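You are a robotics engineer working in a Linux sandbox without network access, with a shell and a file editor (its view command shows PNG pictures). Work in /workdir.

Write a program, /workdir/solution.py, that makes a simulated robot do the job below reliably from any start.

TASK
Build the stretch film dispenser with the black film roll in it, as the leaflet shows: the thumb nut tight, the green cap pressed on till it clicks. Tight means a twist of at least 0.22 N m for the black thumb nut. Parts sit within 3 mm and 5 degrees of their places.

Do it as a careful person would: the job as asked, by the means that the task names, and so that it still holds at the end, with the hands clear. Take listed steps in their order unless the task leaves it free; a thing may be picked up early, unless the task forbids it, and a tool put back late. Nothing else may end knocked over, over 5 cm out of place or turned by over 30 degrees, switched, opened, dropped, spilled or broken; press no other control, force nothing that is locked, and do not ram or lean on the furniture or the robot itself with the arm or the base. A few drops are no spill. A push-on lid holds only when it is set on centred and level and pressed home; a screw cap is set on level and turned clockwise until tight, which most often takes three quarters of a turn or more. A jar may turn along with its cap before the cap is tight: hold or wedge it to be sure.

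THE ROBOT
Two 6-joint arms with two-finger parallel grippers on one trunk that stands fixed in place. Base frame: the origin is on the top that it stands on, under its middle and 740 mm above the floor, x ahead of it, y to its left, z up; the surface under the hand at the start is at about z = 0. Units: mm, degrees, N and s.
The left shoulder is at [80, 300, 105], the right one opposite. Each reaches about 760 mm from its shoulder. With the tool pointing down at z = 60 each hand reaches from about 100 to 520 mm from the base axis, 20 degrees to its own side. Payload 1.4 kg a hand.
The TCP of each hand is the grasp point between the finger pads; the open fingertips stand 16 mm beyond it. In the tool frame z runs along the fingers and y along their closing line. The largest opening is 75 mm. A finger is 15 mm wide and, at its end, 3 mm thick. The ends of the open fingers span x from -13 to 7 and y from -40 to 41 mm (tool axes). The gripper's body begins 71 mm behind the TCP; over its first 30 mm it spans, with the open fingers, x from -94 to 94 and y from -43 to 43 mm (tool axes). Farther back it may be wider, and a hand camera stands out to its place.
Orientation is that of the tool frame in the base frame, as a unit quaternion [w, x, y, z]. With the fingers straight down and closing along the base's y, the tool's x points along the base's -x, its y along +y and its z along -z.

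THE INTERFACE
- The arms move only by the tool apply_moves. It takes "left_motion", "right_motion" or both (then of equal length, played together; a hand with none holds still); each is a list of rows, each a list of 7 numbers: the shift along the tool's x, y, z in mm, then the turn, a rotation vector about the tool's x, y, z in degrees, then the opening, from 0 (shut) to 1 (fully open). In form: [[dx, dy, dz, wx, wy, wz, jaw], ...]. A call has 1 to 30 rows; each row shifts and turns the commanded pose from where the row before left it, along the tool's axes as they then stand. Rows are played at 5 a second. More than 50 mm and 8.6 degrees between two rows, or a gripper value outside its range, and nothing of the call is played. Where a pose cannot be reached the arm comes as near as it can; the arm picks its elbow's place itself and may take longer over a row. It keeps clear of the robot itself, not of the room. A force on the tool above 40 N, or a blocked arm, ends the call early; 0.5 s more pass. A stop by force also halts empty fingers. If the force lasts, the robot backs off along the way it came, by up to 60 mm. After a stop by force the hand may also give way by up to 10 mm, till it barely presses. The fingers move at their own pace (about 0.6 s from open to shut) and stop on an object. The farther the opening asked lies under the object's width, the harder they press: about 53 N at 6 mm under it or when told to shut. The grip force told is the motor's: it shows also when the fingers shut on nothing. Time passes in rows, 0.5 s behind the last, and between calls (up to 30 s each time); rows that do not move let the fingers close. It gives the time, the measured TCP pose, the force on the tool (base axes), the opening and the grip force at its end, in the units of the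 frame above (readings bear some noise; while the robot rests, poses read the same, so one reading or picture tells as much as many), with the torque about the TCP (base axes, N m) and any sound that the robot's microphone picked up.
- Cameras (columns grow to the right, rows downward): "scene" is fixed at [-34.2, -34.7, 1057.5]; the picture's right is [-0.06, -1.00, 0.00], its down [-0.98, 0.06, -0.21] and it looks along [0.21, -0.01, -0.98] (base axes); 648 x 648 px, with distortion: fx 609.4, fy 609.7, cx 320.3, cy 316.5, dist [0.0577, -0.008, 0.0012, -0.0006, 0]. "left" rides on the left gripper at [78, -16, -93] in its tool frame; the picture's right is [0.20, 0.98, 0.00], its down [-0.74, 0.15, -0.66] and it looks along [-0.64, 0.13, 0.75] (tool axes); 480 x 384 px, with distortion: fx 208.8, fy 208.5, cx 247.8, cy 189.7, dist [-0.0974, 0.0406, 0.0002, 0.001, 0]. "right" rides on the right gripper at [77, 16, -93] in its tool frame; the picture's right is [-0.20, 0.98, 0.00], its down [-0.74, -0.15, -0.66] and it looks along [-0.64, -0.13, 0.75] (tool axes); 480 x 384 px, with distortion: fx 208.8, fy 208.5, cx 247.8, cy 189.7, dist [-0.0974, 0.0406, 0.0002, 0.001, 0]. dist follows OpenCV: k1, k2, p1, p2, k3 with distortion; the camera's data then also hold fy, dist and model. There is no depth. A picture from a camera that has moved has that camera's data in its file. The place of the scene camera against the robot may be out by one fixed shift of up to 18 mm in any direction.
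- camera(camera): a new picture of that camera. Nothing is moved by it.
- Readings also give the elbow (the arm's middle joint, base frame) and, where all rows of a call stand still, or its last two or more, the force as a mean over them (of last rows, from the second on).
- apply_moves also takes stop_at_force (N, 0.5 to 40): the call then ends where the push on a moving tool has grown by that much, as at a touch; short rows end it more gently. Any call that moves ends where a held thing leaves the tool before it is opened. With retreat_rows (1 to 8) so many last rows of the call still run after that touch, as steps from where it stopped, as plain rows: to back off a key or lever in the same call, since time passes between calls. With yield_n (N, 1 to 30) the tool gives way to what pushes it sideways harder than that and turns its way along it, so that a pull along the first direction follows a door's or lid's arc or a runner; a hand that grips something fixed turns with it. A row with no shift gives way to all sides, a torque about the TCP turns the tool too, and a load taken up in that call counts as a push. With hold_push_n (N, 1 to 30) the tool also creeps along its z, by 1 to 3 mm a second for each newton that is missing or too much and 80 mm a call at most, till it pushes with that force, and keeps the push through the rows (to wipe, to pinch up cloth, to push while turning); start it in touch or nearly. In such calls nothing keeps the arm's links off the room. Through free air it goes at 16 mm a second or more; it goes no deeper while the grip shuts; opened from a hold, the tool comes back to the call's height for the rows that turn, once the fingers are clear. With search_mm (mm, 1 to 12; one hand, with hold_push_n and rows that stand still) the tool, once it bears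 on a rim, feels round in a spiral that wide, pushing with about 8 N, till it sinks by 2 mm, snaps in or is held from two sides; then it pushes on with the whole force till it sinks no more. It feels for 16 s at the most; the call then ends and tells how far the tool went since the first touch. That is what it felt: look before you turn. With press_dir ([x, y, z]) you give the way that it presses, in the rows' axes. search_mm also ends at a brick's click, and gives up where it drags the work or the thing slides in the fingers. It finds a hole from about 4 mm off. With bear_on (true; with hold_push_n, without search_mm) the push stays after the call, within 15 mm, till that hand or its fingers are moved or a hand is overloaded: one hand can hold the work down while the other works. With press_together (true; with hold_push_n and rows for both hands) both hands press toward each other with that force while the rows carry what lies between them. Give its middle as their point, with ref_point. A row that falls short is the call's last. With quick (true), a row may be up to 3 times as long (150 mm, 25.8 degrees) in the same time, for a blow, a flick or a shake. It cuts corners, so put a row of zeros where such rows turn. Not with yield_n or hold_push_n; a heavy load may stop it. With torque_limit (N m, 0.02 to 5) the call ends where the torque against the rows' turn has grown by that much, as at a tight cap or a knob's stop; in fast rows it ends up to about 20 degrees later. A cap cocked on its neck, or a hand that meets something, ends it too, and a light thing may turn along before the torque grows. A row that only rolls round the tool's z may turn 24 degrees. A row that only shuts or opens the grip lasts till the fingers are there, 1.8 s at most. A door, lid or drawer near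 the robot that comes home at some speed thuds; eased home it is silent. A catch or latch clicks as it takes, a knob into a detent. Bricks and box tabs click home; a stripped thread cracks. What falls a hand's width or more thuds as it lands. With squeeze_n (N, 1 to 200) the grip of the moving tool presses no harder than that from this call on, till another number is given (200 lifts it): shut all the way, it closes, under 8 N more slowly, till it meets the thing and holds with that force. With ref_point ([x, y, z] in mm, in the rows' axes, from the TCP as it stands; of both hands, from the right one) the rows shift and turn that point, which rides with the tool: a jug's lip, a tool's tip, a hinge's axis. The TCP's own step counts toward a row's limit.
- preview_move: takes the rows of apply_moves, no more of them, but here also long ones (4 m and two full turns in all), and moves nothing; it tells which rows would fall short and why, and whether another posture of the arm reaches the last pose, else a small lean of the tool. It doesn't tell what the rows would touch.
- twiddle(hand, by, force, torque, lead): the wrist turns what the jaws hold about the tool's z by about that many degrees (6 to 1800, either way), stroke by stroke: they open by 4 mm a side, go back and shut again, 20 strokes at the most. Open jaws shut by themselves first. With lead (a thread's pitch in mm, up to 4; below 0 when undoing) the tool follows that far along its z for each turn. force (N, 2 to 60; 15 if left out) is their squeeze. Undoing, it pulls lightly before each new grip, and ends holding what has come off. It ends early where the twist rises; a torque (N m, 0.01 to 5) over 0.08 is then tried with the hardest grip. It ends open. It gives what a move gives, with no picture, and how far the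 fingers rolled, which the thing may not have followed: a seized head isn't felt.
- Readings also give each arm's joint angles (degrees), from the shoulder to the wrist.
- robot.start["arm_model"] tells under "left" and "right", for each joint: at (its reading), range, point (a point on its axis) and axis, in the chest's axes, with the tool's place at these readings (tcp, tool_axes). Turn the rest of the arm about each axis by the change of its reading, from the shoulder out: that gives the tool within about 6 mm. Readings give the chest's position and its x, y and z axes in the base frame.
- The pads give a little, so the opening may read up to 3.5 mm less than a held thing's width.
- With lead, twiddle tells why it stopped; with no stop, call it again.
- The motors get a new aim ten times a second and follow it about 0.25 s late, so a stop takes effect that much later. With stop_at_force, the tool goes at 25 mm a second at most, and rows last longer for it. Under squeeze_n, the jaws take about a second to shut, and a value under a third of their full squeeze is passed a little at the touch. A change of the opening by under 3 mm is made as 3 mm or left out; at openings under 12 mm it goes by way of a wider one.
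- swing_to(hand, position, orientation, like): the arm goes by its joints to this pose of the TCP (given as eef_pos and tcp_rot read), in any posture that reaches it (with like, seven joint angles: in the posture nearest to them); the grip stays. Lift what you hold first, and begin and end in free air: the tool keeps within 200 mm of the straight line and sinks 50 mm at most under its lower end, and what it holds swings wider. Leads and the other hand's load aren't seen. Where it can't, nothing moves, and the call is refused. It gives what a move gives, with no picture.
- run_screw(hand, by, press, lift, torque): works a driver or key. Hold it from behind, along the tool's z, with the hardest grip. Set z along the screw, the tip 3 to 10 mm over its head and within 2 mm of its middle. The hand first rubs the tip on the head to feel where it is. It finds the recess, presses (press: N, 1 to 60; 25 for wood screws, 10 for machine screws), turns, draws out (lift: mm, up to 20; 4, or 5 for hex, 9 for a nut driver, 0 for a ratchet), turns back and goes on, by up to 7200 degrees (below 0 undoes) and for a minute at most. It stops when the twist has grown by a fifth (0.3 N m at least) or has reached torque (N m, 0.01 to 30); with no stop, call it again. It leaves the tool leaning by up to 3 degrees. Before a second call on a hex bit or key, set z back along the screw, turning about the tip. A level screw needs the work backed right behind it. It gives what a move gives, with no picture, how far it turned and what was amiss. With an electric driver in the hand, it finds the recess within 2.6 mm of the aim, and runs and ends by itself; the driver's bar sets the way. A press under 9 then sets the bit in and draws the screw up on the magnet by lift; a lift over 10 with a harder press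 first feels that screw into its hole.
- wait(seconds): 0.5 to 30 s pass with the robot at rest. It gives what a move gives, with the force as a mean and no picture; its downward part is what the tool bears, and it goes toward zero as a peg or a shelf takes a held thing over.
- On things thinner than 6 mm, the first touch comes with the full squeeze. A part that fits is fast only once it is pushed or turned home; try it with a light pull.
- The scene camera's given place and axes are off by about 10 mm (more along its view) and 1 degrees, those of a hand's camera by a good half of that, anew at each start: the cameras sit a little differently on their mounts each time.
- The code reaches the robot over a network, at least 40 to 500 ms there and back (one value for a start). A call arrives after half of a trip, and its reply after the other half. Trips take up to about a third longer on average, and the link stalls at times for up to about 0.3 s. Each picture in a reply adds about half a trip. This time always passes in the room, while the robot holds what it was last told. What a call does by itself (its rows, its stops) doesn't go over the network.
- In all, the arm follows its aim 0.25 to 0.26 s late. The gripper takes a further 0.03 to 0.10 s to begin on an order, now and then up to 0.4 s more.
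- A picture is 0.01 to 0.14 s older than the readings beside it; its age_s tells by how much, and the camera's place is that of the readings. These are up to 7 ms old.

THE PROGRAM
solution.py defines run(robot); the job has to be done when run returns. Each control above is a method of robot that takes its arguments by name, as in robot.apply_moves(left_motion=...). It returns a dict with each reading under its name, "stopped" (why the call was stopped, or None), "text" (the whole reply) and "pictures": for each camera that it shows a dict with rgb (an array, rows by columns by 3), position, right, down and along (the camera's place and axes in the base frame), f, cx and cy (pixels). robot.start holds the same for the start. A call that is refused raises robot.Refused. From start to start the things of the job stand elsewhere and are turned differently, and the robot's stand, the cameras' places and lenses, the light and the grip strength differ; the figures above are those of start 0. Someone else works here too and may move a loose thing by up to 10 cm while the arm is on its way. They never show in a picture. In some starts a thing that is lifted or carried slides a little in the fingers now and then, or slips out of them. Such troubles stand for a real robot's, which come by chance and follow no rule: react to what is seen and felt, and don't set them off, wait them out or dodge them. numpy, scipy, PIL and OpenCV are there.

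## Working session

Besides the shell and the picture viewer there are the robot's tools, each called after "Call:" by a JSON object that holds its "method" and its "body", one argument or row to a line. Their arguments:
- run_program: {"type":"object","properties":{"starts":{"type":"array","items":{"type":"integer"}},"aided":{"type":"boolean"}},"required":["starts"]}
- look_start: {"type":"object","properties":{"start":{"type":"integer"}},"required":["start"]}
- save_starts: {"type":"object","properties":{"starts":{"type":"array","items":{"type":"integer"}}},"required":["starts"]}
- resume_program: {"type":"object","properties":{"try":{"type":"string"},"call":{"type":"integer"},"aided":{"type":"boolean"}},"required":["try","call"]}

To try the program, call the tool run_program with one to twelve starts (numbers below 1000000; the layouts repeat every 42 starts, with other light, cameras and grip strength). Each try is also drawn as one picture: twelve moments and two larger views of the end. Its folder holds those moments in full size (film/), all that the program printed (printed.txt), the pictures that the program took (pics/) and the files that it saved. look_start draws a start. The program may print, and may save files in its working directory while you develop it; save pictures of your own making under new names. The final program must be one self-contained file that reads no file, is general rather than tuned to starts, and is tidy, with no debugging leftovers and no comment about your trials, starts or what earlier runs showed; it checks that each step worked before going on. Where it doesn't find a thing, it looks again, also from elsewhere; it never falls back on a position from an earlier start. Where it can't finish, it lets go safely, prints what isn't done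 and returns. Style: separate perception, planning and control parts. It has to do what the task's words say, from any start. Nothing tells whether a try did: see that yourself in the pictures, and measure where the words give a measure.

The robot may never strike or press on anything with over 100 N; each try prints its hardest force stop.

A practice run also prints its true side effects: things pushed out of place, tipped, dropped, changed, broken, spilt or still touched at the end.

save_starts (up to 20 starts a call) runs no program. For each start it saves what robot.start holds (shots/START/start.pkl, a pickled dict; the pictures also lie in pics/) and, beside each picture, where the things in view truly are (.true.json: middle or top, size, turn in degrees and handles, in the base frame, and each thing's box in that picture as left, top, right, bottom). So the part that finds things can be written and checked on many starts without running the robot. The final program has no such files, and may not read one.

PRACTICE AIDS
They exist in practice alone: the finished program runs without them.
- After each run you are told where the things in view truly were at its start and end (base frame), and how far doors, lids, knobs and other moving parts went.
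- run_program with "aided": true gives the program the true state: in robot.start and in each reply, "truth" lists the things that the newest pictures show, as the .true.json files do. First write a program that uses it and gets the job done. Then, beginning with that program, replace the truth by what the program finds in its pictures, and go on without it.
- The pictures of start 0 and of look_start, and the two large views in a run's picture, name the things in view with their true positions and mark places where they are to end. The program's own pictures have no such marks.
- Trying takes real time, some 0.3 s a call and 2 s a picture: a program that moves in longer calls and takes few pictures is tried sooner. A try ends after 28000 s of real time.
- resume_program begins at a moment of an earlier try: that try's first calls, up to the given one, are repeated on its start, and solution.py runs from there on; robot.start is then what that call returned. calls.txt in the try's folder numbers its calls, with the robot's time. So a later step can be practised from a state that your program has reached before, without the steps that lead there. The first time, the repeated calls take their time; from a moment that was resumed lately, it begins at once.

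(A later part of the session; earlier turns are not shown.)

```bash
cd /workdir; cat src/s7*
```

```text
from s6_control import *  # BUILD: drop

# ======================================================================================
# The job
# ======================================================================================

# A part in a hand, with its pose in the tool's frame.
Load = namedtuple("Load", "part side held")


class Handler:
    """Skills that join perception, planning and control: to look, to travel, to take and to set down."""

    STATIONS = (35, 250, -90), (60, 320, -90), (45, 270, 0), (25, 260, 65)
    SPARE_STATIONS = (-10, 300, -30), (75, 330, -40), (65, 220, 50), (10, 330, 20)
    PARK = -20, 230, 80

    def __init__(self, robot):
        self.rig = Rig(robot)
        self.bench = Bench(self.rig.calibration)
        self.planner = Planner(self.rig.chains, self.bench, self.allowed)
        self.load = None
        self.surveys = 0
        for side in SIDES:
            view = View(side, robot.start["pictures"][side], self.rig.stance)
            self.rig.calibration.adopt(self.rig.calibration.fit(view, fingers=True).search())

    def look(self, name, shade=1.2):
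        view = self.rig.picture(name)
        view.mat, view.shade = self.bench.mats.get(name), shade
        return view

    def carried(self):
        return Placed(self.load.part.body, self.rig.tool(self.load.side) @ self.load.held)

    def loaded(self, side):
        return self.load is not None and self.load.side == side

    def check_grip(self):
        if abs(self.rig.gap(self.load.side) - self.load.part.width + 1.5) > 4.5:
            raise Setback(f"the {self.load.part.name} is not in the fingers")

    def ceiling(self, side):
        """The height of the tool from which it, and what it holds, clears the rods."""
        if not self.loaded(side):
            return CRUISE + 20
        return CRUISE + np.linalg.norm(self.load.held[:3, 3]) + 5

    def rise(self, side):
        if self.rig.tool(side)[2, 3] < self.ceiling(side) - 8:
            self.rig.go(side, *self.planner.column(side, self.rig.tool(side), self.ceiling(side)), stride=20)

    def descent(self, side, goal):
        return self.planner.column(side, goal, self.ceiling(side))[::-1] + [goal]

    def allowed(self, side, goal):
        """Whether the robot would let a hand come down to a pose. That can't be told while the other one is out."""
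        if not self.parked(other_side(side)):
            return True
        ascent = self.planner.column(side, self.rig.tool(side), self.ceiling(side))[-1:]
        top, *descent = self.descent(side, raised(goal, -2))
        return self.rig.allows(side, ascent + self.planner.crossing(side, ascent[0], top) + descent)

    def travel(self, side, goal):
        """Goes up, across, and down to a pose."""
        self.rise(side)
        top, *descent = self.descent(side, goal)
        self.rig.go(side, *self.planner.crossing(side, self.rig.tool(side), top))
        if self.rig.miss(side, goal) > 5:
            self.rig.go(side, *descent, stride=20)

    def parked(self, side):
        return self.rig.miss(side, self.planner.station(side, *self.PARK)) < 15

    def park(self, side):
        if not self.parked(side):
            self.travel(side, self.planner.station(side, *self.PARK))

    def park_both(self):
        for side in SIDES:
            self.rise(side)
        for side in sorted(SIDES, key=lambda side: abs(self.rig.tool(side)[1, 3]), reverse=True):
            self.park(side)

    def survey(self):
        """Looks over the bench with all cameras, each time from other places. Finds the fixtures; gives the pictures."""
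        stations = (self.STATIONS, self.SPARE_STATIONS + self.STATIONS[::2])[self.surveys % 2]
        self.surveys += 1
        self.park_both()
        views = []
        for side in SIDES:
            self.rig.set_gap(side, FULL_GAP)
            for station in (*stations, self.PARK):
                self.travel(side, self.planner.station(side, *station))
                views.append(self.look(side, shade=0))
        views.append(self.look("scene", shade=0))
        if not self.bench.mats:
            self.bench.learn_mat(views)
        if not self.bench.find_fixtures(views):
            raise Setback("the dispenser base is not to be seen")
        return views

    def examine(self, side, part, doubt):
        """Looks closely at a loose part, and tells how far it is from where it was thought to be."""
        guess = self.bench.loose[part]
        thing = self.bench.examine(self.look(side), part, guess, doubt)
        if thing is None:
            raise Setback(f"the {part.name} is not where it was")
        return np.linalg.norm(thing.middle - guess.middle) + 0.3 * angle_between(thing.axis, guess.axis)

    def plan_fetch(self, part, sides):
        if part not in self.bench.loose:
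            raise Setback(f"the {part.name} is not to be seen")
        grasp, spots = self.planner.fetching(part, self.bench.loose[part], sides)
        if grasp.cost > 2 * Planner.TOUCH:
            raise Setback(f"no way to take the {part.name}")
        return grasp, spots

    def reach_for(self, part):
        """Brings open fingers around a part, looking on the way. Gives the grasp and the spots of its plan."""
        rig, bench, hovering = self.rig, self.bench, None
        for _ in range(6):
            if hovering is None:
                self.park_both()
            grasp, spots = self.plan_fetch(part, [hovering] if hovering else SIDES)
            side, planned = grasp.side, bench.loose[part]
            hover = self.planner.above(side, grasp.frame, max(part.body.height - part.hold, 15) + 50)
            if hovering and angle_between(hover[:3, 0], rig.tool(side)[:3, 0]) < 20 and rig.miss(side, hover) < 25:
                rig.go(side, hover)
            else:
                rig.set_gap(side, FULL_GAP)
                self.travel(side, hover)
            moved = self.examine(side, part, 10)
            first, hovering = hovering is None, side if moved < 20 else None
            if first or moved > 8:
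                continue
            rig.set_gap(side, grasp.gap)
            goal = shifted(grasp.frame, bench.loose[part].middle - planned.middle)
            near = self.planner.above(side, goal, 20)
            rig.settle(side, shifted(hover, goal[:3, 3] - grasp.frame[:3, 3]), tolerance=2)
            rig.go(side, near, stride=12)
            if self.examine(side, part, 3) > 6:
                rig.go(side, hover, stride=12)
                continue
            goal = self.planner.following(grasp, part, planned, bench.loose[part])
            rig.settle(side, self.planner.above(side, goal, 14), tolerance=1.5)
            rig.go(side, goal, stride=6)
            rig.settle(side, goal, tries=3)
            return grasp, spots
        raise Setback(f"the {part.name} does not stay in its place")

    def take(self, part):
        """Takes a part up. Gives the spots where it has to be set down for another grasp, if it has to."""
        grasp, spots = self.reach_for(part)
        side, thing = grasp.side, self.bench.loose.pop(part)
        self.rig.set_gap(side, 0)
        self.load = Load(part, side, grasp.held)
        self.check_grip()
        clear = shifted(self.rig.tool(side), self.planner.drag(thing))
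        self.rig.go(side, raised(clear, 1), self.planner.above(side, clear, 25), stride=6)
        self.check_grip()
        self.rise(side)
        return spots

    def release(self):
        part, side, _ = self.load
        self.load = None
        self.rig.set_gap(side, release_gap(part))
        self.rise(side)

    def set_down(self, spots):
        """Stands the held part on one of some spots."""
        part, side, held = self.load
        _, goal = self.planner.setting_down(side, part, held, spots, self.planner.space(part), checked=True)
        if goal is None:
            raise Setback(f"no place to set the {part.name} down")
        self.travel(side, self.planner.above(side, goal, 20))
        self.rig.settle(side, self.planner.above(side, goal, 20), tolerance=2)
        self.rig.push(side, raised(goal, -3))
        self.rig.relax(side, raised(goal, -3))
        place = self.carried().middle
        self.release()
        self.bench.loose[part] = Placed(part.body, pose((*place[:2], self.bench.ground(place))))


class Builder(Handler):
    """The steps of the leaflet."""

    ATTEMPTS = 6
    PROBES = (0, 0), (0, 0), (1.5, 0), (-1.5, 0), (0, 1.5), (0, -1.5), (3, 0), (-3, 0), (4.5, 0), (-4.5, 0)
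    TWIST = 0.45

    def __init__(self, robot):
        super().__init__(robot)
        self.eyes, self.tried = [], set()

    def post_observer(self, side, part, busy):
        """Sends the other hand to watch a hand that will go through some poses at a part's seat."""
        other = other_side(side)
        lookout = self.planner.lookout(other, carry(self.bench.base, part.seat), busy, release_gap(part), part)
        self.eyes = [side, "scene" if lookout is None else other]
        if lookout is not None:
            self.rig.set_gap(other, FULL_GAP)
            self.travel(other, lookout)

    def follow_base(self, name):
        """Finds the base again with one camera, and tells how far it has moved."""
        before = self.bench.base
        if not self.bench.follow_base(self.look(name), [self.carried()] if self.load else []):
            raise Setback("the dispenser base is not where it was")
        return np.abs(carry(self.bench.base, BASE.hull) - carry(before, BASE.hull)).max()

    def bring_over(self):
        """Carries the held part to above its seat, with the other hand watching. Gives the way to put it on."""
        part, side, held = self.load
        for _ in range(3):
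            way = self.planner.mounting(side, part, held, self.planner.space(part))
            if way.cost > 2 * Planner.TOUCH:
                raise Setback(f"no way to put the {part.name} on")
            busy = [self.planner.over_seat(part, held, way.yaw, height)
                    for height in (CRUISE - 6, part.entries[0], way.release)]
            self.park(other_side(side))
            self.travel(side, busy[0])
            self.post_observer(side, part, busy)
            if self.follow_base(self.eyes[1]) < 15:
                return way
        raise Setback("the dispenser base does not stay in its place")

    def gauge(self, slide):
        """Measures how the part lies in the hand, against the base."""
        self.check_grip()
        part, side, _ = self.load
        views = [self.look(name) for name in self.eyes]
        for doubts in ((slide, slide, slide), (6, 6, 10)):
            guess = self.carried().doubted(doubts, np.array((1, 1, part.angular)) * doubts[2])
            thing = self.bench.measure(views, part, guess)
            if thing:
                self.load = Load(part, side, inverse(self.rig.tool(side)) @ thing.frame)
                return
        raise Setback(f"the {part.name} is not to be seen in the hand")

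    def aim(self, yaw, height):
        return self.planner.over_seat(self.load.part, self.load.held, yaw, height)

    def foot(self):
        return self.carried().position[2]

    def off_seat(self, part, thing):
        """How far a part's foot is from the upright line through its seat."""
        return np.linalg.norm((thing.position - carry(self.bench.base, part.seat))[:2])

    def align(self, yaw, height, probe):
        """Holds the part over its seat, but for a probe's shift ahead of the hand and aside. Gives the tool's pose."""
        side = self.load.side
        shift = turn((bearing(self.rig.tool(side)[:, 1]) - 90) * UP) @ (*probe, 0)
        for _ in range(4):
            self.gauge(1.5)
            goal = shifted(self.aim(yaw, height), shift)
            miss = self.rig.miss(side, goal)
            self.rig.settle(side, goal, self.load.held[:3, 3], tolerance=0.5, tries=7)
            if miss < 2.5:
                break
        return goal

    def thread(self, yaw, entry):
        """Gets the held part's hole over what ends at a height."""
        part, side, _ = self.load
        for probe in self.PROBES:
            aim = hover = self.align(yaw, entry + 6, probe)
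            for depth in (15, 22):
                self.rig.push(side, raised(hover, -depth), stride=3, start=aim)
                aim = raised(hover, -depth)
                if self.foot() < entry - 2.5:
                    break
            if self.foot() < entry - 2.5 and self.off_seat(part, self.carried()) < 6.5:
                self.rig.relax(side, aim)
                return
            self.rig.push(side, raised(hover, 2), start=aim)
        raise Setback(f"the {part.name} does not go on")

    def lower(self, yaw, height):
        """Lowers the held part in steps, to a height or till it stops."""
        side = self.load.side
        while self.foot() > height + 1:
            before = self.foot()
            goal = self.aim(yaw, max(before - 22, height - 2))
            self.rig.push(side, goal)
            if self.foot() > before - 3 or before - 22 < height:
                self.rig.relax(side, goal)
                break

    def put_on(self):
        part, side, _ = self.load
        self.tried.add(part)
        way = self.bring_over()
        self.gauge(3)
        self.rig.go(side, self.aim(way.yaw, part.entries[0] + 13), stride=10)
        self.rig.sounds.clear()
        for entry in part.entries:
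            self.lower(way.yaw, entry + 14)
            self.thread(way.yaw, entry)
        self.lower(way.yaw, way.release)
        self.release()

    def seated(self, part, views):
        """Looks for a part on its seat, and notes it as mounted if it is there."""
        known = self.bench.mounted.pop(part, twist([*part.seat, 0, 0, 90]))
        guess = Placed(part.body, self.bench.base @ known).doubted((0.6, 0.6, 3), (0.7, 0.7, 8 * (part.body is NUT)))
        thing = self.bench.measure(views, part, guess)
        if thing and thing.support > Bench.CLEAR and self.off_seat(part, thing) < 2.5:
            frame = inverse(self.bench.base) @ thing.frame
            if frame[2, 3] < part.seat[2] + 5:
                self.bench.mounted[part] = twist([*part.seat[:2], frame[2, 3], 0, 0, bearing(frame[:, 0])])
        return part in self.bench.mounted

    def check_seat(self, part, *cameras):
        self.rig.calibration.loosen(BASE, (1.5, 1.5, 0.7))
        if not self.seated(part, [self.look(name) for name in cameras]):
            raise Setback(f"the {part.name} is not on its seat")

    def mount(self, part):
        if part in self.bench.mounted:
            return
        for _ in range(4):
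            spots = self.take(part)
            if spots is None:
                break
            self.set_down(spots)
        else:
            raise Setback(f"no grasp of the {part.name} leads to its seat")
        self.put_on()
        self.check_seat(part, *self.eyes)

    def grip_point(self, part):
        return carry(self.bench.base @ self.bench.mounted[part], part.hold * UP)

    def tighten(self, part):
        """Turns the nut stroke by stroke, till it is home and withstands the twist two times running."""
        rig, gap, stops = self.rig, release_gap(part) + 4, 0
        strokes = {side: self.planner.stroke(side, part, self.grip_point(part), gap) for side in SIDES}
        side = min(SIDES, key=lambda side: strokes[side][0])
        _, tilt, headings = strokes[side]
        if tilt is None:
            raise Setback(f"no room to turn the {part.name}")
        self.park(other_side(side))
        rig.set_gap(side, gap)
        self.travel(side, raised(pinching(self.grip_point(part), headings[0], tilt), 25))
        self.check_seat(part, side)
        rig.settle(side, raised(pinching(self.grip_point(part), headings[0], tilt), 20), tolerance=1.5)
        for _ in range(int(3600 / (headings[0] - headings[-1]))):
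            rig.settle(side, pinching(self.grip_point(part), headings[0], tilt))
            rig.set_gap(side, 0)
            if abs(rig.gap(side) - part.width + 1.5) > 4.5:
                raise Setback(f"the {part.name} is not in the fingers")
            start = rig.tool(side)
            point = carry(start, PAD)
            arc = [raised(turned_about(start, point, (heading - headings[0]) * UP), -1.5) for heading in headings]
            stop = rig.move(side, *arc, start=start, torque_limit=self.TWIST)
            stops = stops + 1 if stop and "torque" in stop else 0
            rig.set_gap(side, gap)
            reached = int(np.abs(wrapped(headings + 90 - bearing(rig.tool(side)[:, 1]))).argmin())
            rig.go(side, *[pinching(self.grip_point(part), heading, tilt) for heading in headings[reached::-1]])
            self.check_seat(part, side)
            if stops >= 2 and self.bench.mounted[part][2, 3] < NUT_HOME + 4.5:
                self.rise(side)
                return
        raise Setback(f"the {part.name} does not get tight")

    def press(self, part):
        """Presses the cap with shut fingertips till it clicks."""
        if self.rig.heard("snap"):
            return
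        rig, top = self.rig, carry(self.bench.base @ self.bench.mounted[part], part.body.height * UP)
        side = min(SIDES, key=lambda side: self.planner.pressing(side, part, top)[0])
        self.park(other_side(side))
        rig.set_gap(side, 0)
        self.travel(side, raised(self.planner.pressing(side, part, top)[1], 20))
        self.check_seat(part, side)
        top = carry(self.bench.base @ self.bench.mounted[part], part.body.height * UP)
        touch = self.planner.pressing(side, part, top)[1]
        aim = raised(touch, 12)
        rig.settle(side, aim, FINGERTIP.mean(0), tries=6)
        for depth in range(6, 73, 6):
            rig.push(side, raised(touch, -depth), stride=1, start=aim)
            aim = raised(touch, -depth)
            if rig.heard("snap") or rig.tool(side)[2, 3] < touch[2, 3] - 8:
                break
        rig.push(side, raised(touch, 20), stride=8, start=aim)
        self.rise(side)
        if not rig.heard("snap"):
            raise Setback(f"the {part.name} has not clicked")

    def free_hands(self):
        """Sets down what is held, opens the fingers and parks both hands."""
        if self.load:
            try:
                self.check_grip()
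                self.rise(self.load.side)
                self.park(other_side(self.load.side))
                self.set_down(self.planner.free_spots(self.load.part))
            except Setback:
                self.load = None
        for side in SIDES:
            self.rig.set_gap(side, max(self.rig.opening[side], min(FULL_GAP, round(self.rig.gap(side) + 14))))
        for _ in range(3):
            with suppress(Setback):
                self.park_both()
                break

    def view_seat(self, side, part):
        lookout = self.planner.lookout(side, carry(self.bench.base, part.seat), [], 0, part)
        if lookout is not None:
            self.travel(side, lookout)
        view = self.look(side)
        self.park(side)
        return view

    def recover(self, part):
        """Frees the hands and finds out anew where everything is."""
        self.free_hands()
        views = self.survey()
        if part in self.tried:
            self.seated(part, [self.view_seat(side, part) for side in SIDES])
        self.bench.find_parts(views)

    def attempt(self, part):
        """Does a part's step of the leaflet, recovering from setbacks, and tells whether that worked."""
        finish = {NUT: self.tighten, CAP: self.press}.get(part.body)
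        for number in range(self.ATTEMPTS):
            try:
                if number or not self.surveys:
                    self.recover(part)
                self.mount(part)
                if finish:
                    finish(part)
                return True
            except Setback as setback:
                print(f"Setback: {setback}")
        return False


def run(robot):
    builder = Builder(robot)
    for number, part in enumerate(PARTS):
        if not builder.attempt(part):
            print("Not done:", ", ".join(part.name for part in PARTS[number:]))
            break
    else:
        print("The dispenser is built.")
    builder.free_hands()
```

```bash
cd /workdir; cat src/s4* src/s5*
```

```text
from s3_calibration import *  # BUILD: drop

# ======================================================================================
# Perception: finding things on the bench
# ======================================================================================


def resting(body, lean=0.0, heading=0.0, ground=0.0):
    """The pose of a body that lies on the ground with its middle over the origin and its axis leaned."""
    rotation = turn(heading * UP) @ turn([0, lean, 0])
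    middle = rotation[:, 2] * body.height / 2
    return pose((-middle[0], -middle[1], ground - (body.hull @ rotation[2]).min()), rotation)


def spun(thing):
    """The thing, and for the nut also the other ways that its corners may point."""
    return [replace(thing, frame=thing.frame @ twist([0, 0, 0, 0, 0, angle]))
            for angle in ((0, 15, 30) if thing.body is NUT else (0,))]


class Chart:
    """The bench from above: the colours of several pictures, laid on level planes."""

    CELL = 3.0
    CELLS = np.mgrid[0:660:CELL, -600:600:CELL].transpose(1, 2, 0)

    def __init__(self, calibration, views, screens=(), focus=None):
        """screens are known things: what lies behind them counts as not seen. focus: the one point of interest."""
        self.views, self.cameras, self.open, self.planes = views, [], [], {}
        for view in views:
            camera = calibration.camera(view)
            calibration.cover(view, np.inf if focus is None else carry(inverse(camera), focus)[2])
            hulls = [hull for thing in screens for hull in thing.hulls(camera)]
            self.cameras.append(camera)
            self.open.append(np.float32((view.covered | view.silhouette(hulls, border=5)) == 0))

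    def share(self, colour, height):
        """For each cell of a plane, the share of the pictures that show a colour there, and their weight."""
        if (colour, height) not in self.planes:
            size = self.CELLS.shape[1::-1]
            coarse = cv2.resize(self.CELLS, None, fx=0.25, fy=0.25, interpolation=cv2.INTER_AREA)
            coarse = np.dstack([coarse, np.full(coarse.shape[:2], height)])
            total = weight = 0
            for view, camera, shown in zip(self.views, self.cameras, self.open):
                points = carry(inverse(camera), coarse)
                distance = np.linalg.norm(points, axis=-1)
                worth = np.maximum(camera[2, 3] - height, 0) / distance * (points[..., 2] > 0.4 * distance)
                worth *= np.minimum(2 * view.focal[0] / distance, 1.2) ** 2
                pixels = cv2.resize(np.float32(view.project(points)), size)
                worth = cv2.resize(np.float32(worth), size) * cv2.remap(shown, pixels, None, cv2.INTER_LINEAR)
                total = total + worth * cv2.remap(view.likeness(colour), pixels, None, cv2.INTER_LINEAR)
                weight = weight + worth
            self.planes[colour, height] = total / (weight + 0.02), weight
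        return self.planes[colour, height]

    def response(self, body, frame, colour):
        """For each cell, how well a body with this pose about it explains a colour: inside it, and none around it."""
        hull = carry(frame, body.hull)
        reach = int(np.abs(hull[:, :2]).max() / self.CELL) + 6
        aside = Placed(body, frame).aside(self.CELL * np.mgrid[-reach:reach + 1, -reach:reach + 1].transpose(1, 2, 0))
        kernels = [np.float32(kernel / kernel.sum()) for kernel in (aside < 0, (aside > 3) & (aside < 13))]
        low, tall, scores = hull[:, 2].min(), np.ptp(hull[:, 2]), []
        for level in (0.6,) if tall < 40 else (0.2, 0.55, 0.85):
            share, weight = self.share(colour, 3 * round((low + level * tall) / 3))
            seen = np.minimum(weight * 10, 1)
            inside, around = (cv2.filter2D(share * seen, -1, kernel) / np.maximum(cv2.filter2D(seen, -1, kernel), 0.6)
                              for kernel in kernels)
            scores.append(inside * (1 - around))
        return np.mean(scores, axis=0)

    def match(self, thing, colour):
        """From 0 to 1, how well a thing's silhouettes match a colour in the pictures."""
        total = weight = 0
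        for view, camera, shown in zip(self.views, self.cameras, self.open):
            distance = np.linalg.norm(camera[:3, 3] - thing.middle)
            slack = int(np.ceil(5 * view.focal[0] / distance))
            inside = view.silhouette(thing.hulls(camera))
            if inside.any():
                marks = thing.body.marks_facing((inverse(thing.frame) @ camera)[:3, 3])
                shown = shown * (view.silhouette(thing.hulls(camera, marks)) == 0)
                x, y, width, height = cv2.boundingRect(grown(inside, 3 * slack + 2))
                window = np.s_[y:y + height, x:x + width]
                inside, seen, likeness = inside[window], shown[window], (view.likeness(colour) * shown)[window]
                around, means = grown(inside, 2 * slack + 1) - grown(inside, 1), []
                for kernel, like in ((inside, likeness), (around, likeness * (1 - view.likeness(MAT)[window]))):
                    sums = [cv2.matchTemplate(np.pad(image, slack), np.float32(kernel), cv2.TM_CCORR) for image in (like, seen)]
                    means.append(sums[0] / np.maximum(sums[1], 5))
                worth = min(2 * view.focal[0] / distance, 1.2) ** 2 * seen[inside > 0].mean() ** 2
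                total += worth * (means[0] * (1 - means[1]) ** 2).max()
                weight += worth
        return total / (weight + 0.03 * len(self.views))

    def find(self, body, colour, rests):
        """The body at its likeliest pose, or None. rests are poses, each with a mask of the cells where it can be."""
        peaks = []
        for frame, allowed in rests:
            if allowed.any():
                response = self.response(body, frame, colour) * allowed
                for cell in np.argwhere((response > 0.12) & (response == ndimage.maximum_filter(response, 11))):
                    peaks.append((response[tuple(cell)], Placed(body, shifted(frame, (*self.CELLS[tuple(cell)], 0)))))
        things = [thing for _, thing in sorted(peaks, key=lambda peak: -peak[0])[:6]]
        things = [replace(thing, support=self.match(thing, colour)) for thing in things]
        return max(things, key=lambda thing: thing.support, default=None)

    def clutter(self, allowed):
        """Points that fill all that stands on the bench and is neither mat nor one of the screens."""
        standing, points = allowed, []
        for height in range(6, 160, 12):
            share, weight = self.share(MAT, height)
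            standing = ndimage.binary_opening(standing & (share < 0.3) & (weight > 0.15), np.ones((3, 3)))
            cells = self.CELLS[::2, ::2][standing[::2, ::2]]
            points.append(np.c_[cells, np.full(len(cells), height)])
        return np.concatenate(points)


# A part as fitted to a picture, and how much speaks for that.
Sighting = namedtuple("Sighting", "evidence thing fit")


class Bench:
    """What is known of the bench: the fixtures, the loose parts, the mounted parts and the clutter."""

    FAINT, HELD, PLAIN, CLEAR, SURE = 0.15, 0.42, 0.5, 0.6, 0.68

    def __init__(self, calibration):
        self.calibration = calibration
        self.mats = {}
        self.loose, self.mounted = {}, {}
        self.clutter = np.empty((0, 3))
        feet = np.array([np.linalg.norm(Chart.CELLS - chain.foot[:2], axis=-1) for chain in calibration.chains.values()])
        self.off_robot = (feet.min(0) > 115) & (np.linalg.norm(Chart.CELLS, axis=-1) > 65)
        self.in_reach = self.off_robot & (feet.min(0) < 600)

    @property
    def base(self):
        return self.calibration.fixture(BASE)

    def fixtures(self):
        return [Placed(body, self.calibration.fixture(body)) for body in self.calibration.fixtures]

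    def stack(self):
        return [Placed(part.body, self.base @ frame) for part, frame in self.mounted.items()]

    def others(self, part=None):
        return self.stack() + [thing for other, thing in self.loose.items() if other is not part]

    def learn_mat(self, views):
        """Takes each camera's colour for the mat from what it shows most on the bench."""
        cells = Chart.CELLS[30:160:4, 80:320:4].reshape(-1, 2)
        samples = {view.name: [] for view in views}
        for view in views:
            self.calibration.cover(view)
            points = carry(inverse(self.calibration.camera(view)), np.c_[cells, np.zeros(len(cells))])
            pixels = view.project(points)
            samples[view.name].append(view.at(view.tones, pixels[view.shows(pixels) & (points[:, 2] > 0)]))
        for name, tones in samples.items():
            tones = np.concatenate(tones)
            for reach in (0.3, 0.1, 0.05):
                tones = tones[np.linalg.norm((tones - np.median(tones, axis=0))[:, :2], axis=1) < reach]
            self.mats[name] = np.median(tones, axis=0)
        for view in views:
            view.mat = self.mats[view.name]

    def find_fixture(self, body, colour, chart):
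        plate = Body(body.name, body.solids[:1])
        found = chart.find(plate, colour, [(resting(plate, 0, yaw), self.in_reach) for yaw in range(-90, 90, 5)])
        if found:
            self.calibration.set_fixture(body, found.frame)
        return found

    def find_fixtures(self, views):
        """Finds the base and the board, and calibrates the arms and the cameras on them."""
        earlier = self.base if BASE in self.calibration.fixtures else None
        if earlier is not None:
            self.calibration.loosen(BASE, (6, 6, 2))
            if self.calibration.calibrate(views, self.stack(), [BASE]) >= 4:
                return True
        chart = Chart(self.calibration, views)
        self.find_fixture(BOARD, TAN, chart)
        if not self.find_fixture(BASE, BLUE, chart):
            return False
        trial = self.calibration.twin()
        trial.calibrate(views, [])
        ways = [trial.fixture(BASE), trial.fixture(BASE) @ resting(BASE, 0, 180)]
        for body, frame in ((body, trial.fixture(body)) for body in trial.fixtures):
            if body is BASE and self.mounted:
                frame = max(ways, key=lambda way: way[:3, 0] @ earlier[:3, 0])
            elif body is BASE:
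                frame = max(ways, key=lambda way: sum(
                    trial.fit(view, [Placed(BASE, way)], fixtures=[]).refine().result.merit for view in views))
            self.calibration.set_fixture(body, frame)
        return self.calibration.calibrate(views, self.stack()) >= 2

    def grounds(self, part, allowed):
        """The heights at which a part may rest, each with the cells where that can be."""
        on = {thing.body: thing.aside(Chart.CELLS) < 0 for thing in self.fixtures()}
        board = on.get(BOARD, np.zeros_like(allowed))
        if part.colour == TAN:
            allowed = allowed & ~ndimage.binary_dilation(board, iterations=3)
        levels = ((0, ~board & ~on[BASE]), (BOARD_TOP, board), (BASE_TOP, on[BASE] | board & part.oblong))
        return [(height, allowed & cells) for height, cells in levels]

    def spot(self, part, chart, allowed):
        """A part's rough pose by its colour, away from the other parts, or None."""
        for other in self.others(part):
            allowed = allowed & (other.aside(Chart.CELLS) > 3)
        grounds, found = self.grounds(part, allowed & self.in_reach), []
        standing = [(0, yaw) for yaw in range(0, 180, 10 if part.oblong else 180)]
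        lying = [(90, yaw) for yaw in range(0, 180, 15) if part.body.height > 1.5 * part.width]
        for turns in (standing, lying):
            rests = [(resting(part.body, *angles, height), cells) for height, cells in grounds for angles in turns]
            if all(thing.support < self.PLAIN for thing in found):
                found += filter(None, [chart.find(part.body, part.colour, rests)])
        return max((thing for thing in found if thing.support > self.FAINT), key=lambda thing: thing.support, default=None)

    def find_parts(self, views):
        """Finds all parts that are not mounted, the large ones first, and then the clutter."""
        chart = Chart(self.calibration, views, self.stack())
        self.loose = {}
        for part in sorted(PARTS, key=lambda part: -part.width * part.body.height):
            found = None if part in self.mounted else self.spot(part, chart, self.in_reach)
            if found:
                self.loose[part] = found
        self.clutter = Chart(self.calibration, views, self.fixtures() + self.others()).clutter(self.off_robot)

    def ground(self, place):
        """The height of what lies under a place."""
        tops = {BASE: BASE_TOP, BOARD: BOARD_TOP}
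        return max([0.0] + [tops[thing.body] for thing in self.fixtures() if thing.aside(place) < 0])

    def fitted(self, chart, part, trials, **options):
        """The best of the fits to a picture that start from some poses of a part; an odd lean counts against one."""
        sightings = []
        for trial in trials:
            fit = self.calibration.fit(chart.views[0], [trial], self.others(part), **options).search(tries=2)
            thing = fit.found()
            thing.support *= 0.7 + 0.3 * np.sqrt(chart.match(thing, part.colour))
            oddness = 0.03 * (thing.lean > 8) + 0.06 * (np.abs(part.body.leans - thing.lean).min() > 8)
            sightings.append(Sighting((thing.support - oddness - 0.45) * fit.result.count[0], thing, fit))
        return max(sightings, key=lambda sighting: sighting.evidence)

    def examine(self, view, part, guess, doubt):
        """A loose part's pose in a close picture, or None. It is sought at the guess first, then in all its rests."""
        chart = Chart(self.calibration, [view], self.stack(), guess.middle)
        loose = (doubt, doubt, 2), (4, 4, 8)
        if guess.lean < 12:
            guess, loose = guess.upright(), ((doubt, doubt, 4 if part.oblong else 1.5), (0, 0, 8 * part.angular))
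        best = self.fitted(chart, part, [trial.doubted(*loose) for trial in spun(guess)], fixtures=[])
        others = []
        if best.thing.support < (self.SURE + 0.04 if doubt > 5 else self.PLAIN):
            rough = self.spot(part, chart, np.linalg.norm(Chart.CELLS - guess.middle[:2], axis=-1) < 130)
            others = self.rests(part, rough) if rough else []
        elif doubt > 5 and not part.reversible:
            others = [trial.doubted((2, 2, 0.5), (2, 2, 8)) for trial in spun(best.thing.flipped())]
        if others:
            other = self.fitted(chart, part, others, fixtures=[])
            best = other if other.evidence > best.evidence + 3 else best
        _, thing, fit = best
        if thing.support < self.PLAIN:
            return None
        if thing.support > self.SURE and thing.lean < 1:
            self.calibration.adopt(fit)
            thing = replace(fit.found(), support=thing.support)
        self.loose[part] = thing.flipped() if part.reversible and thing.lean > 90 else thing
< truncated lines 265-334 >
..."""
    return np.degrees(np.arctan2(-held[0, 2], -held[2, 2]))


def release_gap(part):
    return min(FULL_GAP, round(part.width + 14))


class Space:
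    """What a hand has to keep clear of: things, clutter and spheres."""

    def __init__(self, things, clutter, spheres):
        self.things = [(thing.body, inverse(thing.frame), thing.middle,
                        np.linalg.norm(carry(thing.frame, thing.body.hull) - thing.middle, axis=1).max())
                       for thing in things]
        self.clutter = cKDTree(clutter) if len(clutter) else None
        self.spheres = spheres

    def clearance(self, spheres, reach=40.0):
        """The least distance of some spheres from anything, as far as it is under reach."""
        centres, radii = spheres[:, :3], spheres[:, 3]
        least = min(reach, sphere_gap(spheres, self.spheres))
        for body, local, middle, size in self.things:
            near = np.linalg.norm(centres - middle, axis=1) < radii + size + reach
            if near.any():
                least = min(least, (body.distance(carry(local, centres[near])) - radii[near]).min())
        if self.clutter:
            distances = self.clutter.query(centres, distance_upper_bound=reach + radii.max())[0]
            least = min(least, (distances - radii).min() - 5)
        return least


def sphere_gap(some, others):
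    return (cdist(some[:, :3], others[:, :3]) - some[:, 3:] - others[:, 3]).min()


class Planner:
    """Chooses poses by their risk, which is about 1 for a just sufficient margin and 7 for a touch."""

    TOUCH, DETOUR = 7.0, 2.0

    def __init__(self, chains, bench, allowed):
        """allowed(side, pose) tells whether the robot would let a hand come down to a pose."""
        self.chains, self.bench, self.allowed = chains, bench, allowed
        self.stand = np.concatenate([MAST, *map(foot_beads, chains.values())])

    def arm_beads(self, side, frame, gap):
        links = link_beads(self.chains[side], self.chains[side].solve(frame))
        return np.concatenate([*links, *(carried_beads(frame, spheres) for spheres in hand_beads(side, gap))])

    def space(self, part=None, target=None, arms=()):
        """All that is on the bench but for one part, which may be given at a new pose."""
        things, clutter = self.bench.fixtures() + self.bench.others(part), self.bench.clutter
        if target:
            things, clutter = things + [target], clutter[target.aside(clutter) > 9]
        return Space(things, clutter, np.concatenate([self.stand, *arms]))

    def risk(self, side, frame, gap, space):
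        chain = self.chains[side]
        joints = chain.solve(frame)
        room = chain.room(joints)
        if room < 2:
            return np.inf
        fingers, hand = (carried_beads(frame, spheres) for spheres in hand_beads(side, gap))
        upper, fore = link_beads(chain, joints)
        around = min(space.clearance(hand), sphere_gap(hand, upper), (hand[:, 2] - hand[:, 3]).min() + 2)
        margins = room / 3, space.clearance(fingers + (0, 0, 4, 0)) / 4, around / 9, space.clearance(fore) / 12
        return np.exp(2 - 2 * np.maximum(margins, -2)).sum()

    def worst(self, side, frames, gap, space):
        worst = 0.0
        for frame in frames:
            worst = max(worst, self.risk(side, frame, gap, space))
            if worst == np.inf:
                break
        return worst

    def above(self, side, frame, rise):
        return self.chains[side].eased(raised(frame, rise))

    def column(self, side, frame, height):
        """Poses straight up from one to a height, leaned as the wrist needs it."""
        rise = max(height - frame[2, 3], 0)
        return [self.above(side, frame, step) for step in np.linspace(0, rise, int(rise / 35) + 2)[1:]]

    def crossing(self, side, start, goal):
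        """Poses from one high pose to another, by even turns of the joints and never below both."""
        chain, lowest = self.chains[side], min(start[2, 3], goal[2, 3])
        first, last = chain.solve(start), chain.solve(goal)
        frames = [chain.forward(joints)[0] for joints in np.linspace(first, last, int(abs(last - first).max() / 14) + 2)]
        return [self.above(side, frame, max(lowest - frame[2, 3], 0)) for frame in frames[1:-1]] + [goal]

    def station(self, side, swing, radius, heading, height=250.0):
        """A high pose to look from. Its angles count toward the other arm."""
        chain, sign = self.chains[side], 1 if side == "right" else -1
        position = chain.foot + radius * turn(sign * swing * UP)[:, 0] + height * UP
        return chain.eased(pose(position, leaning(sign * (swing + heading), 0)), 6)

    def holds(self, part, thing):
        """The tool's poses that could take a part, each with the part's pose the way up that it will have."""
        floor = carry(thing.frame, thing.body.hull)[:, 2].min() + 2
        for way in (thing, thing.flipped()) if part.reversible else (thing,):
            if not 15 < way.lean < 165:
                headings = bearing(way.frame[:, 0]) + np.array((0, 180)) if part.oblong else range(0, 360, 15)
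            else:
                headings = bearing(way.axis) + np.array((0, 180))
            tilts = part.tilt + np.array((0, 7, 14, -7, -14, -26, -40, -52)) if way.lean <= 15 else range(-30, 45, 6)
            for heading, tilt in product(headings, tilts):
                frame = pinching(carry(way.frame, part.hold * UP), heading, tilt)
                if angle_between(frame[:3, 2], -way.axis) < 80 or not part.reversible:
                    yield raised(frame, max(0, floor - carry(frame, FINGERTIP)[:, 2].min())), way

    def grasps(self, part, thing, sides):
        """All ways to take a part, the cheapest first."""
        space, options = self.space(part, thing), []
        for (frame, way), side in product(self.holds(part, thing), sides):
            chain, held = self.chains[side], inverse(frame) @ way.frame
            effort = (0.02 * abs(grip_tilt(held) - part.tilt) + 0.002 * abs(chain.solve(frame)[5])
                      + 0.003 * max(np.linalg.norm(frame[:2, 3] - chain.foot[:2]) - 400, 0))
            for spare, extra in ((18, 0), (10, 0.3)):
                gap = min(FULL_GAP, round(part.width + spare))
                risk = self.risk(side, frame, gap, space)
                if risk < np.inf:
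                    options.append(Grasp(effort + extra + risk, side, frame, gap, held))
                if not 0.5 < risk < np.inf:
                    break
        return sorted(options, key=lambda option: option.cost)

    def cheapest(self, options, space, onward):
        """The best of some grasps, counting the way up from each and the cost of what follows it."""
        best, known = Grasp(np.inf, *[None] * 4), {}
        for option in options:
            if option.cost >= best.cost:
                break
            key = option.side, *np.round(option.held[:3, 2], 1)
            if key not in known:
                known[key] = onward(option)
            if option.cost + known[key] < best.cost:
                way_up = [self.above(option.side, option.frame, 15)] + self.column(option.side, option.frame, CRUISE)
                cost = option.cost + known[key] + 0.5 * self.worst(option.side, way_up, option.gap, space)
                if cost < best.cost and self.allowed(option.side, option.frame):
                    best = option._replace(cost=cost)
        return best

    def direct_grasp(self, part, thing, options):
        space = self.space(part)
        return self.cheapest(options, self.space(part, thing),
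                             lambda grasp: self.mounting(grasp.side, part, grasp.held, space, thorough=False).cost)

    def fetching(self, part, thing, sides=SIDES):
        """The best grasp of a part, and None if it can go on from there, else spots where it is to be set down first."""
        options = self.grasps(part, thing, sides)
        direct = self.direct_grasp(part, thing, options)
        if direct.cost < self.DETOUR + 0.5:
            return direct, None
        space, spots = self.space(part), self.free_spots(part)
        detour = self.cheapest(options, self.space(part, thing),
                               lambda grasp: self.setting_down(grasp.side, part, grasp.held, spots, space)[0])
        return (direct, None) if direct.cost <= detour.cost + self.DETOUR else (detour, spots)

    def following(self, grasp, part, planned, thing):
        """The tool's pose for a grasp that was planned on a slightly different pose of the part."""
        spin = wrapped(bearing(thing.frame[:, 0]) - bearing(planned.frame[:, 0]), 180) if part.oblong else 0
        return turned_about(shifted(grasp.frame, thing.middle - planned.middle), thing.middle, spin * UP)

    def drag(self, thing):
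        """The shift that draws a part out from under those that may lean on it."""
        away = [unit((thing.middle - other.middle) * (1, 1, 0)) for other in self.bench.loose.values()
                if thing.aside(carry(other.frame, other.body.hull)).min() < 2 and other.body.height < 40]
        return 15 * unit(sum(away, np.zeros(3)))

    def free_spots(self, part, count=3):
        """A few roomy places on the mat from which a part can be taken and put on, each with the cost of that."""
        space, spots = self.space(part), []
        places = [np.array((x, y, 0.0)) for x in range(130, 500, 20) for y in range(-300, 301, 20)]
        merits = [space.clearance(np.array([(*place[:2], 5, part.width / 2)]), 60)
                  - 0.15 * max(np.linalg.norm(place - chain.foot) for chain in self.chains.values())
                  - 0.5 * max(200 - np.linalg.norm(place), 0) for place in places]
        for place in (places[number] for number in np.argsort(merits)[::-1]):
            if len(spots) < count and all(np.linalg.norm(place - other) > 70 for _, other in spots):
                thing = Placed(part.body, pose(place))
                spots.append((self.direct_grasp(part, thing, self.grasps(part, thing, SIDES)).cost, place))
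        return spots

    def setting_down(self, side, part, held, spots, space, checked=False):
        """The cost and the tool's pose for setting a held part on one of some spots, as nearly upright as can be."""
        best, gap, tilt = (np.inf, None), release_gap(part), grip_tilt(held)
        leans = (0,) if part.oblong else (0, -12, 12, -24, 24) if part.body.height < part.width else (0, -8, 8)
        if abs(tilt) > 80:
            leans += tuple(-np.sign(tilt) * np.arange(36, 109, 12))
        for lean, (onward, place), swing in product(leans, spots, range(-90, 91, 30)):
            frame = pose(rotation=leaning(self.chains[side].radial(place) + swing, tilt + lean))
            part_hull = carry(frame @ held, part.body.hull)
            lowest = min(part_hull[:, 2].min(), carry(frame, FINGERTIP)[:, 2].min())
            frame = shifted(frame, place - (*part_hull[:, :2].mean(0), lowest - 1))
            cost = onward + 0.03 * abs(lean) + 0.002 * abs(swing)
            if cost < best[0]:
                cost += self.worst(side, [frame, *self.column(side, frame, CRUISE)], gap, space)
                if cost < best[0] and (not checked or self.allowed(side, frame)):
                    best = cost, frame
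        return best

    def over_seat(self, part, held, yaw, height):
        """The tool's pose that holds a part upright over its seat, with its foot at a height."""
        yaw -= 0 if part.oblong else bearing(held[1])
        return self.bench.base @ twist([*part.seat[:2], height, 0, 0, yaw]) @ inverse(held)

    def mounting(self, side, part, held, space, thorough=True):
        """The best heading for putting a held part on, and how far down the hand can bring it."""
        best, gap, seat = Mounting(np.inf, None, None), release_gap(part), part.seat[2]
        for yaw in (90, -90) if part.oblong else range(0, 360, 10 if thorough else 15):
            release = seat + part.drop
            heights = [CRUISE - 6, *np.linspace(part.entries[0], release, int((part.entries[0] - release) / 30) + 2)]
            frames = [self.over_seat(part, held, yaw, height) for height in heights]
            cost = self.worst(side, frames, gap, space) + 0.004 * abs(self.chains[side].solve(frames[1])[5])
            while thorough and cost < best.cost and release > seat:
                lower = max(release - 4, seat)
                if self.risk(side, self.over_seat(part, held, yaw, lower), gap, space) > cost + 1 + (lower - seat) / 40:
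                    break
                release = lower
            best = min(best, Mounting(cost + 0.004 * thorough * (release - seat), yaw, release), key=lambda way: way.cost)
        return best

    def lookout(self, side, point, busy, gap, part):
        """A pose from which a free hand sees a point across the busy hand, which goes through some poses; or None."""
        space = self.space(part, arms=[self.arm_beads(other_side(side), frame, gap) + (0, 0, 0, 12) for frame in busy])
        facing = unit(sum((frame[:3, 0] for frame in busy), UP) * (1, 1, 0))
        options = []
        for swing, back, height in product(range(-60, 61, 15), (130, 160, 190, 230), (240, 270)):
            heading = self.chains[side].radial(point) + swing
            along = turn(heading * UP)[:, 0]
            frame = pose((*(point - back * along)[:2], height), leaning(heading, 42))
            cost = 3 * (along @ facing - 0.35) ** 2 + 0.003 * (back + height + abs(swing))
            options.append((cost + self.risk(side, frame, FULL_GAP, space), frame))
        cost, frame = min(options, key=lambda option: option[0])
        return frame if cost < self.TOUCH else None

    def stroke(self, side, part, point, gap):
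        """The tilt and the headings, clockwise, of the longest safe turn of the hand about a point; with its cost."""
        space, best = self.space(part), (np.inf, None, None)
        for tilt in (28, 35):
            headings = self.chains[side].radial(point) + np.arange(66, -67, -6)
            risks = np.array([self.risk(side, pinching(point, heading, tilt), gap, space) for heading in headings])
            runs, count = ndimage.label(risks < 2)
            for run in range(1, count + 1):
                chosen = runs == run
                best = min(best, (risks[chosen].mean() - 0.2 * chosen.sum(), tilt, headings[chosen]), key=lambda b: b[0])
        return best

    def pressing(self, side, part, point):
        """The best pose for pressing on a point from above with shut fingers; with its cost."""
        space, options = self.space(part), []
        for swing, tilt in product(range(-60, 61, 15), (20, 26)):
            frame = pinching(point, self.chains[side].radial(point) + swing, tilt, FINGERTIP.mean(0))
            cost = self.worst(side, [frame, raised(frame, 20)], 0, space) + 0.01 * abs(swing) + 0.05 * (tilt - 20)
            options.append((cost, frame))
        return min(options, key=lambda option: option[0])
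```

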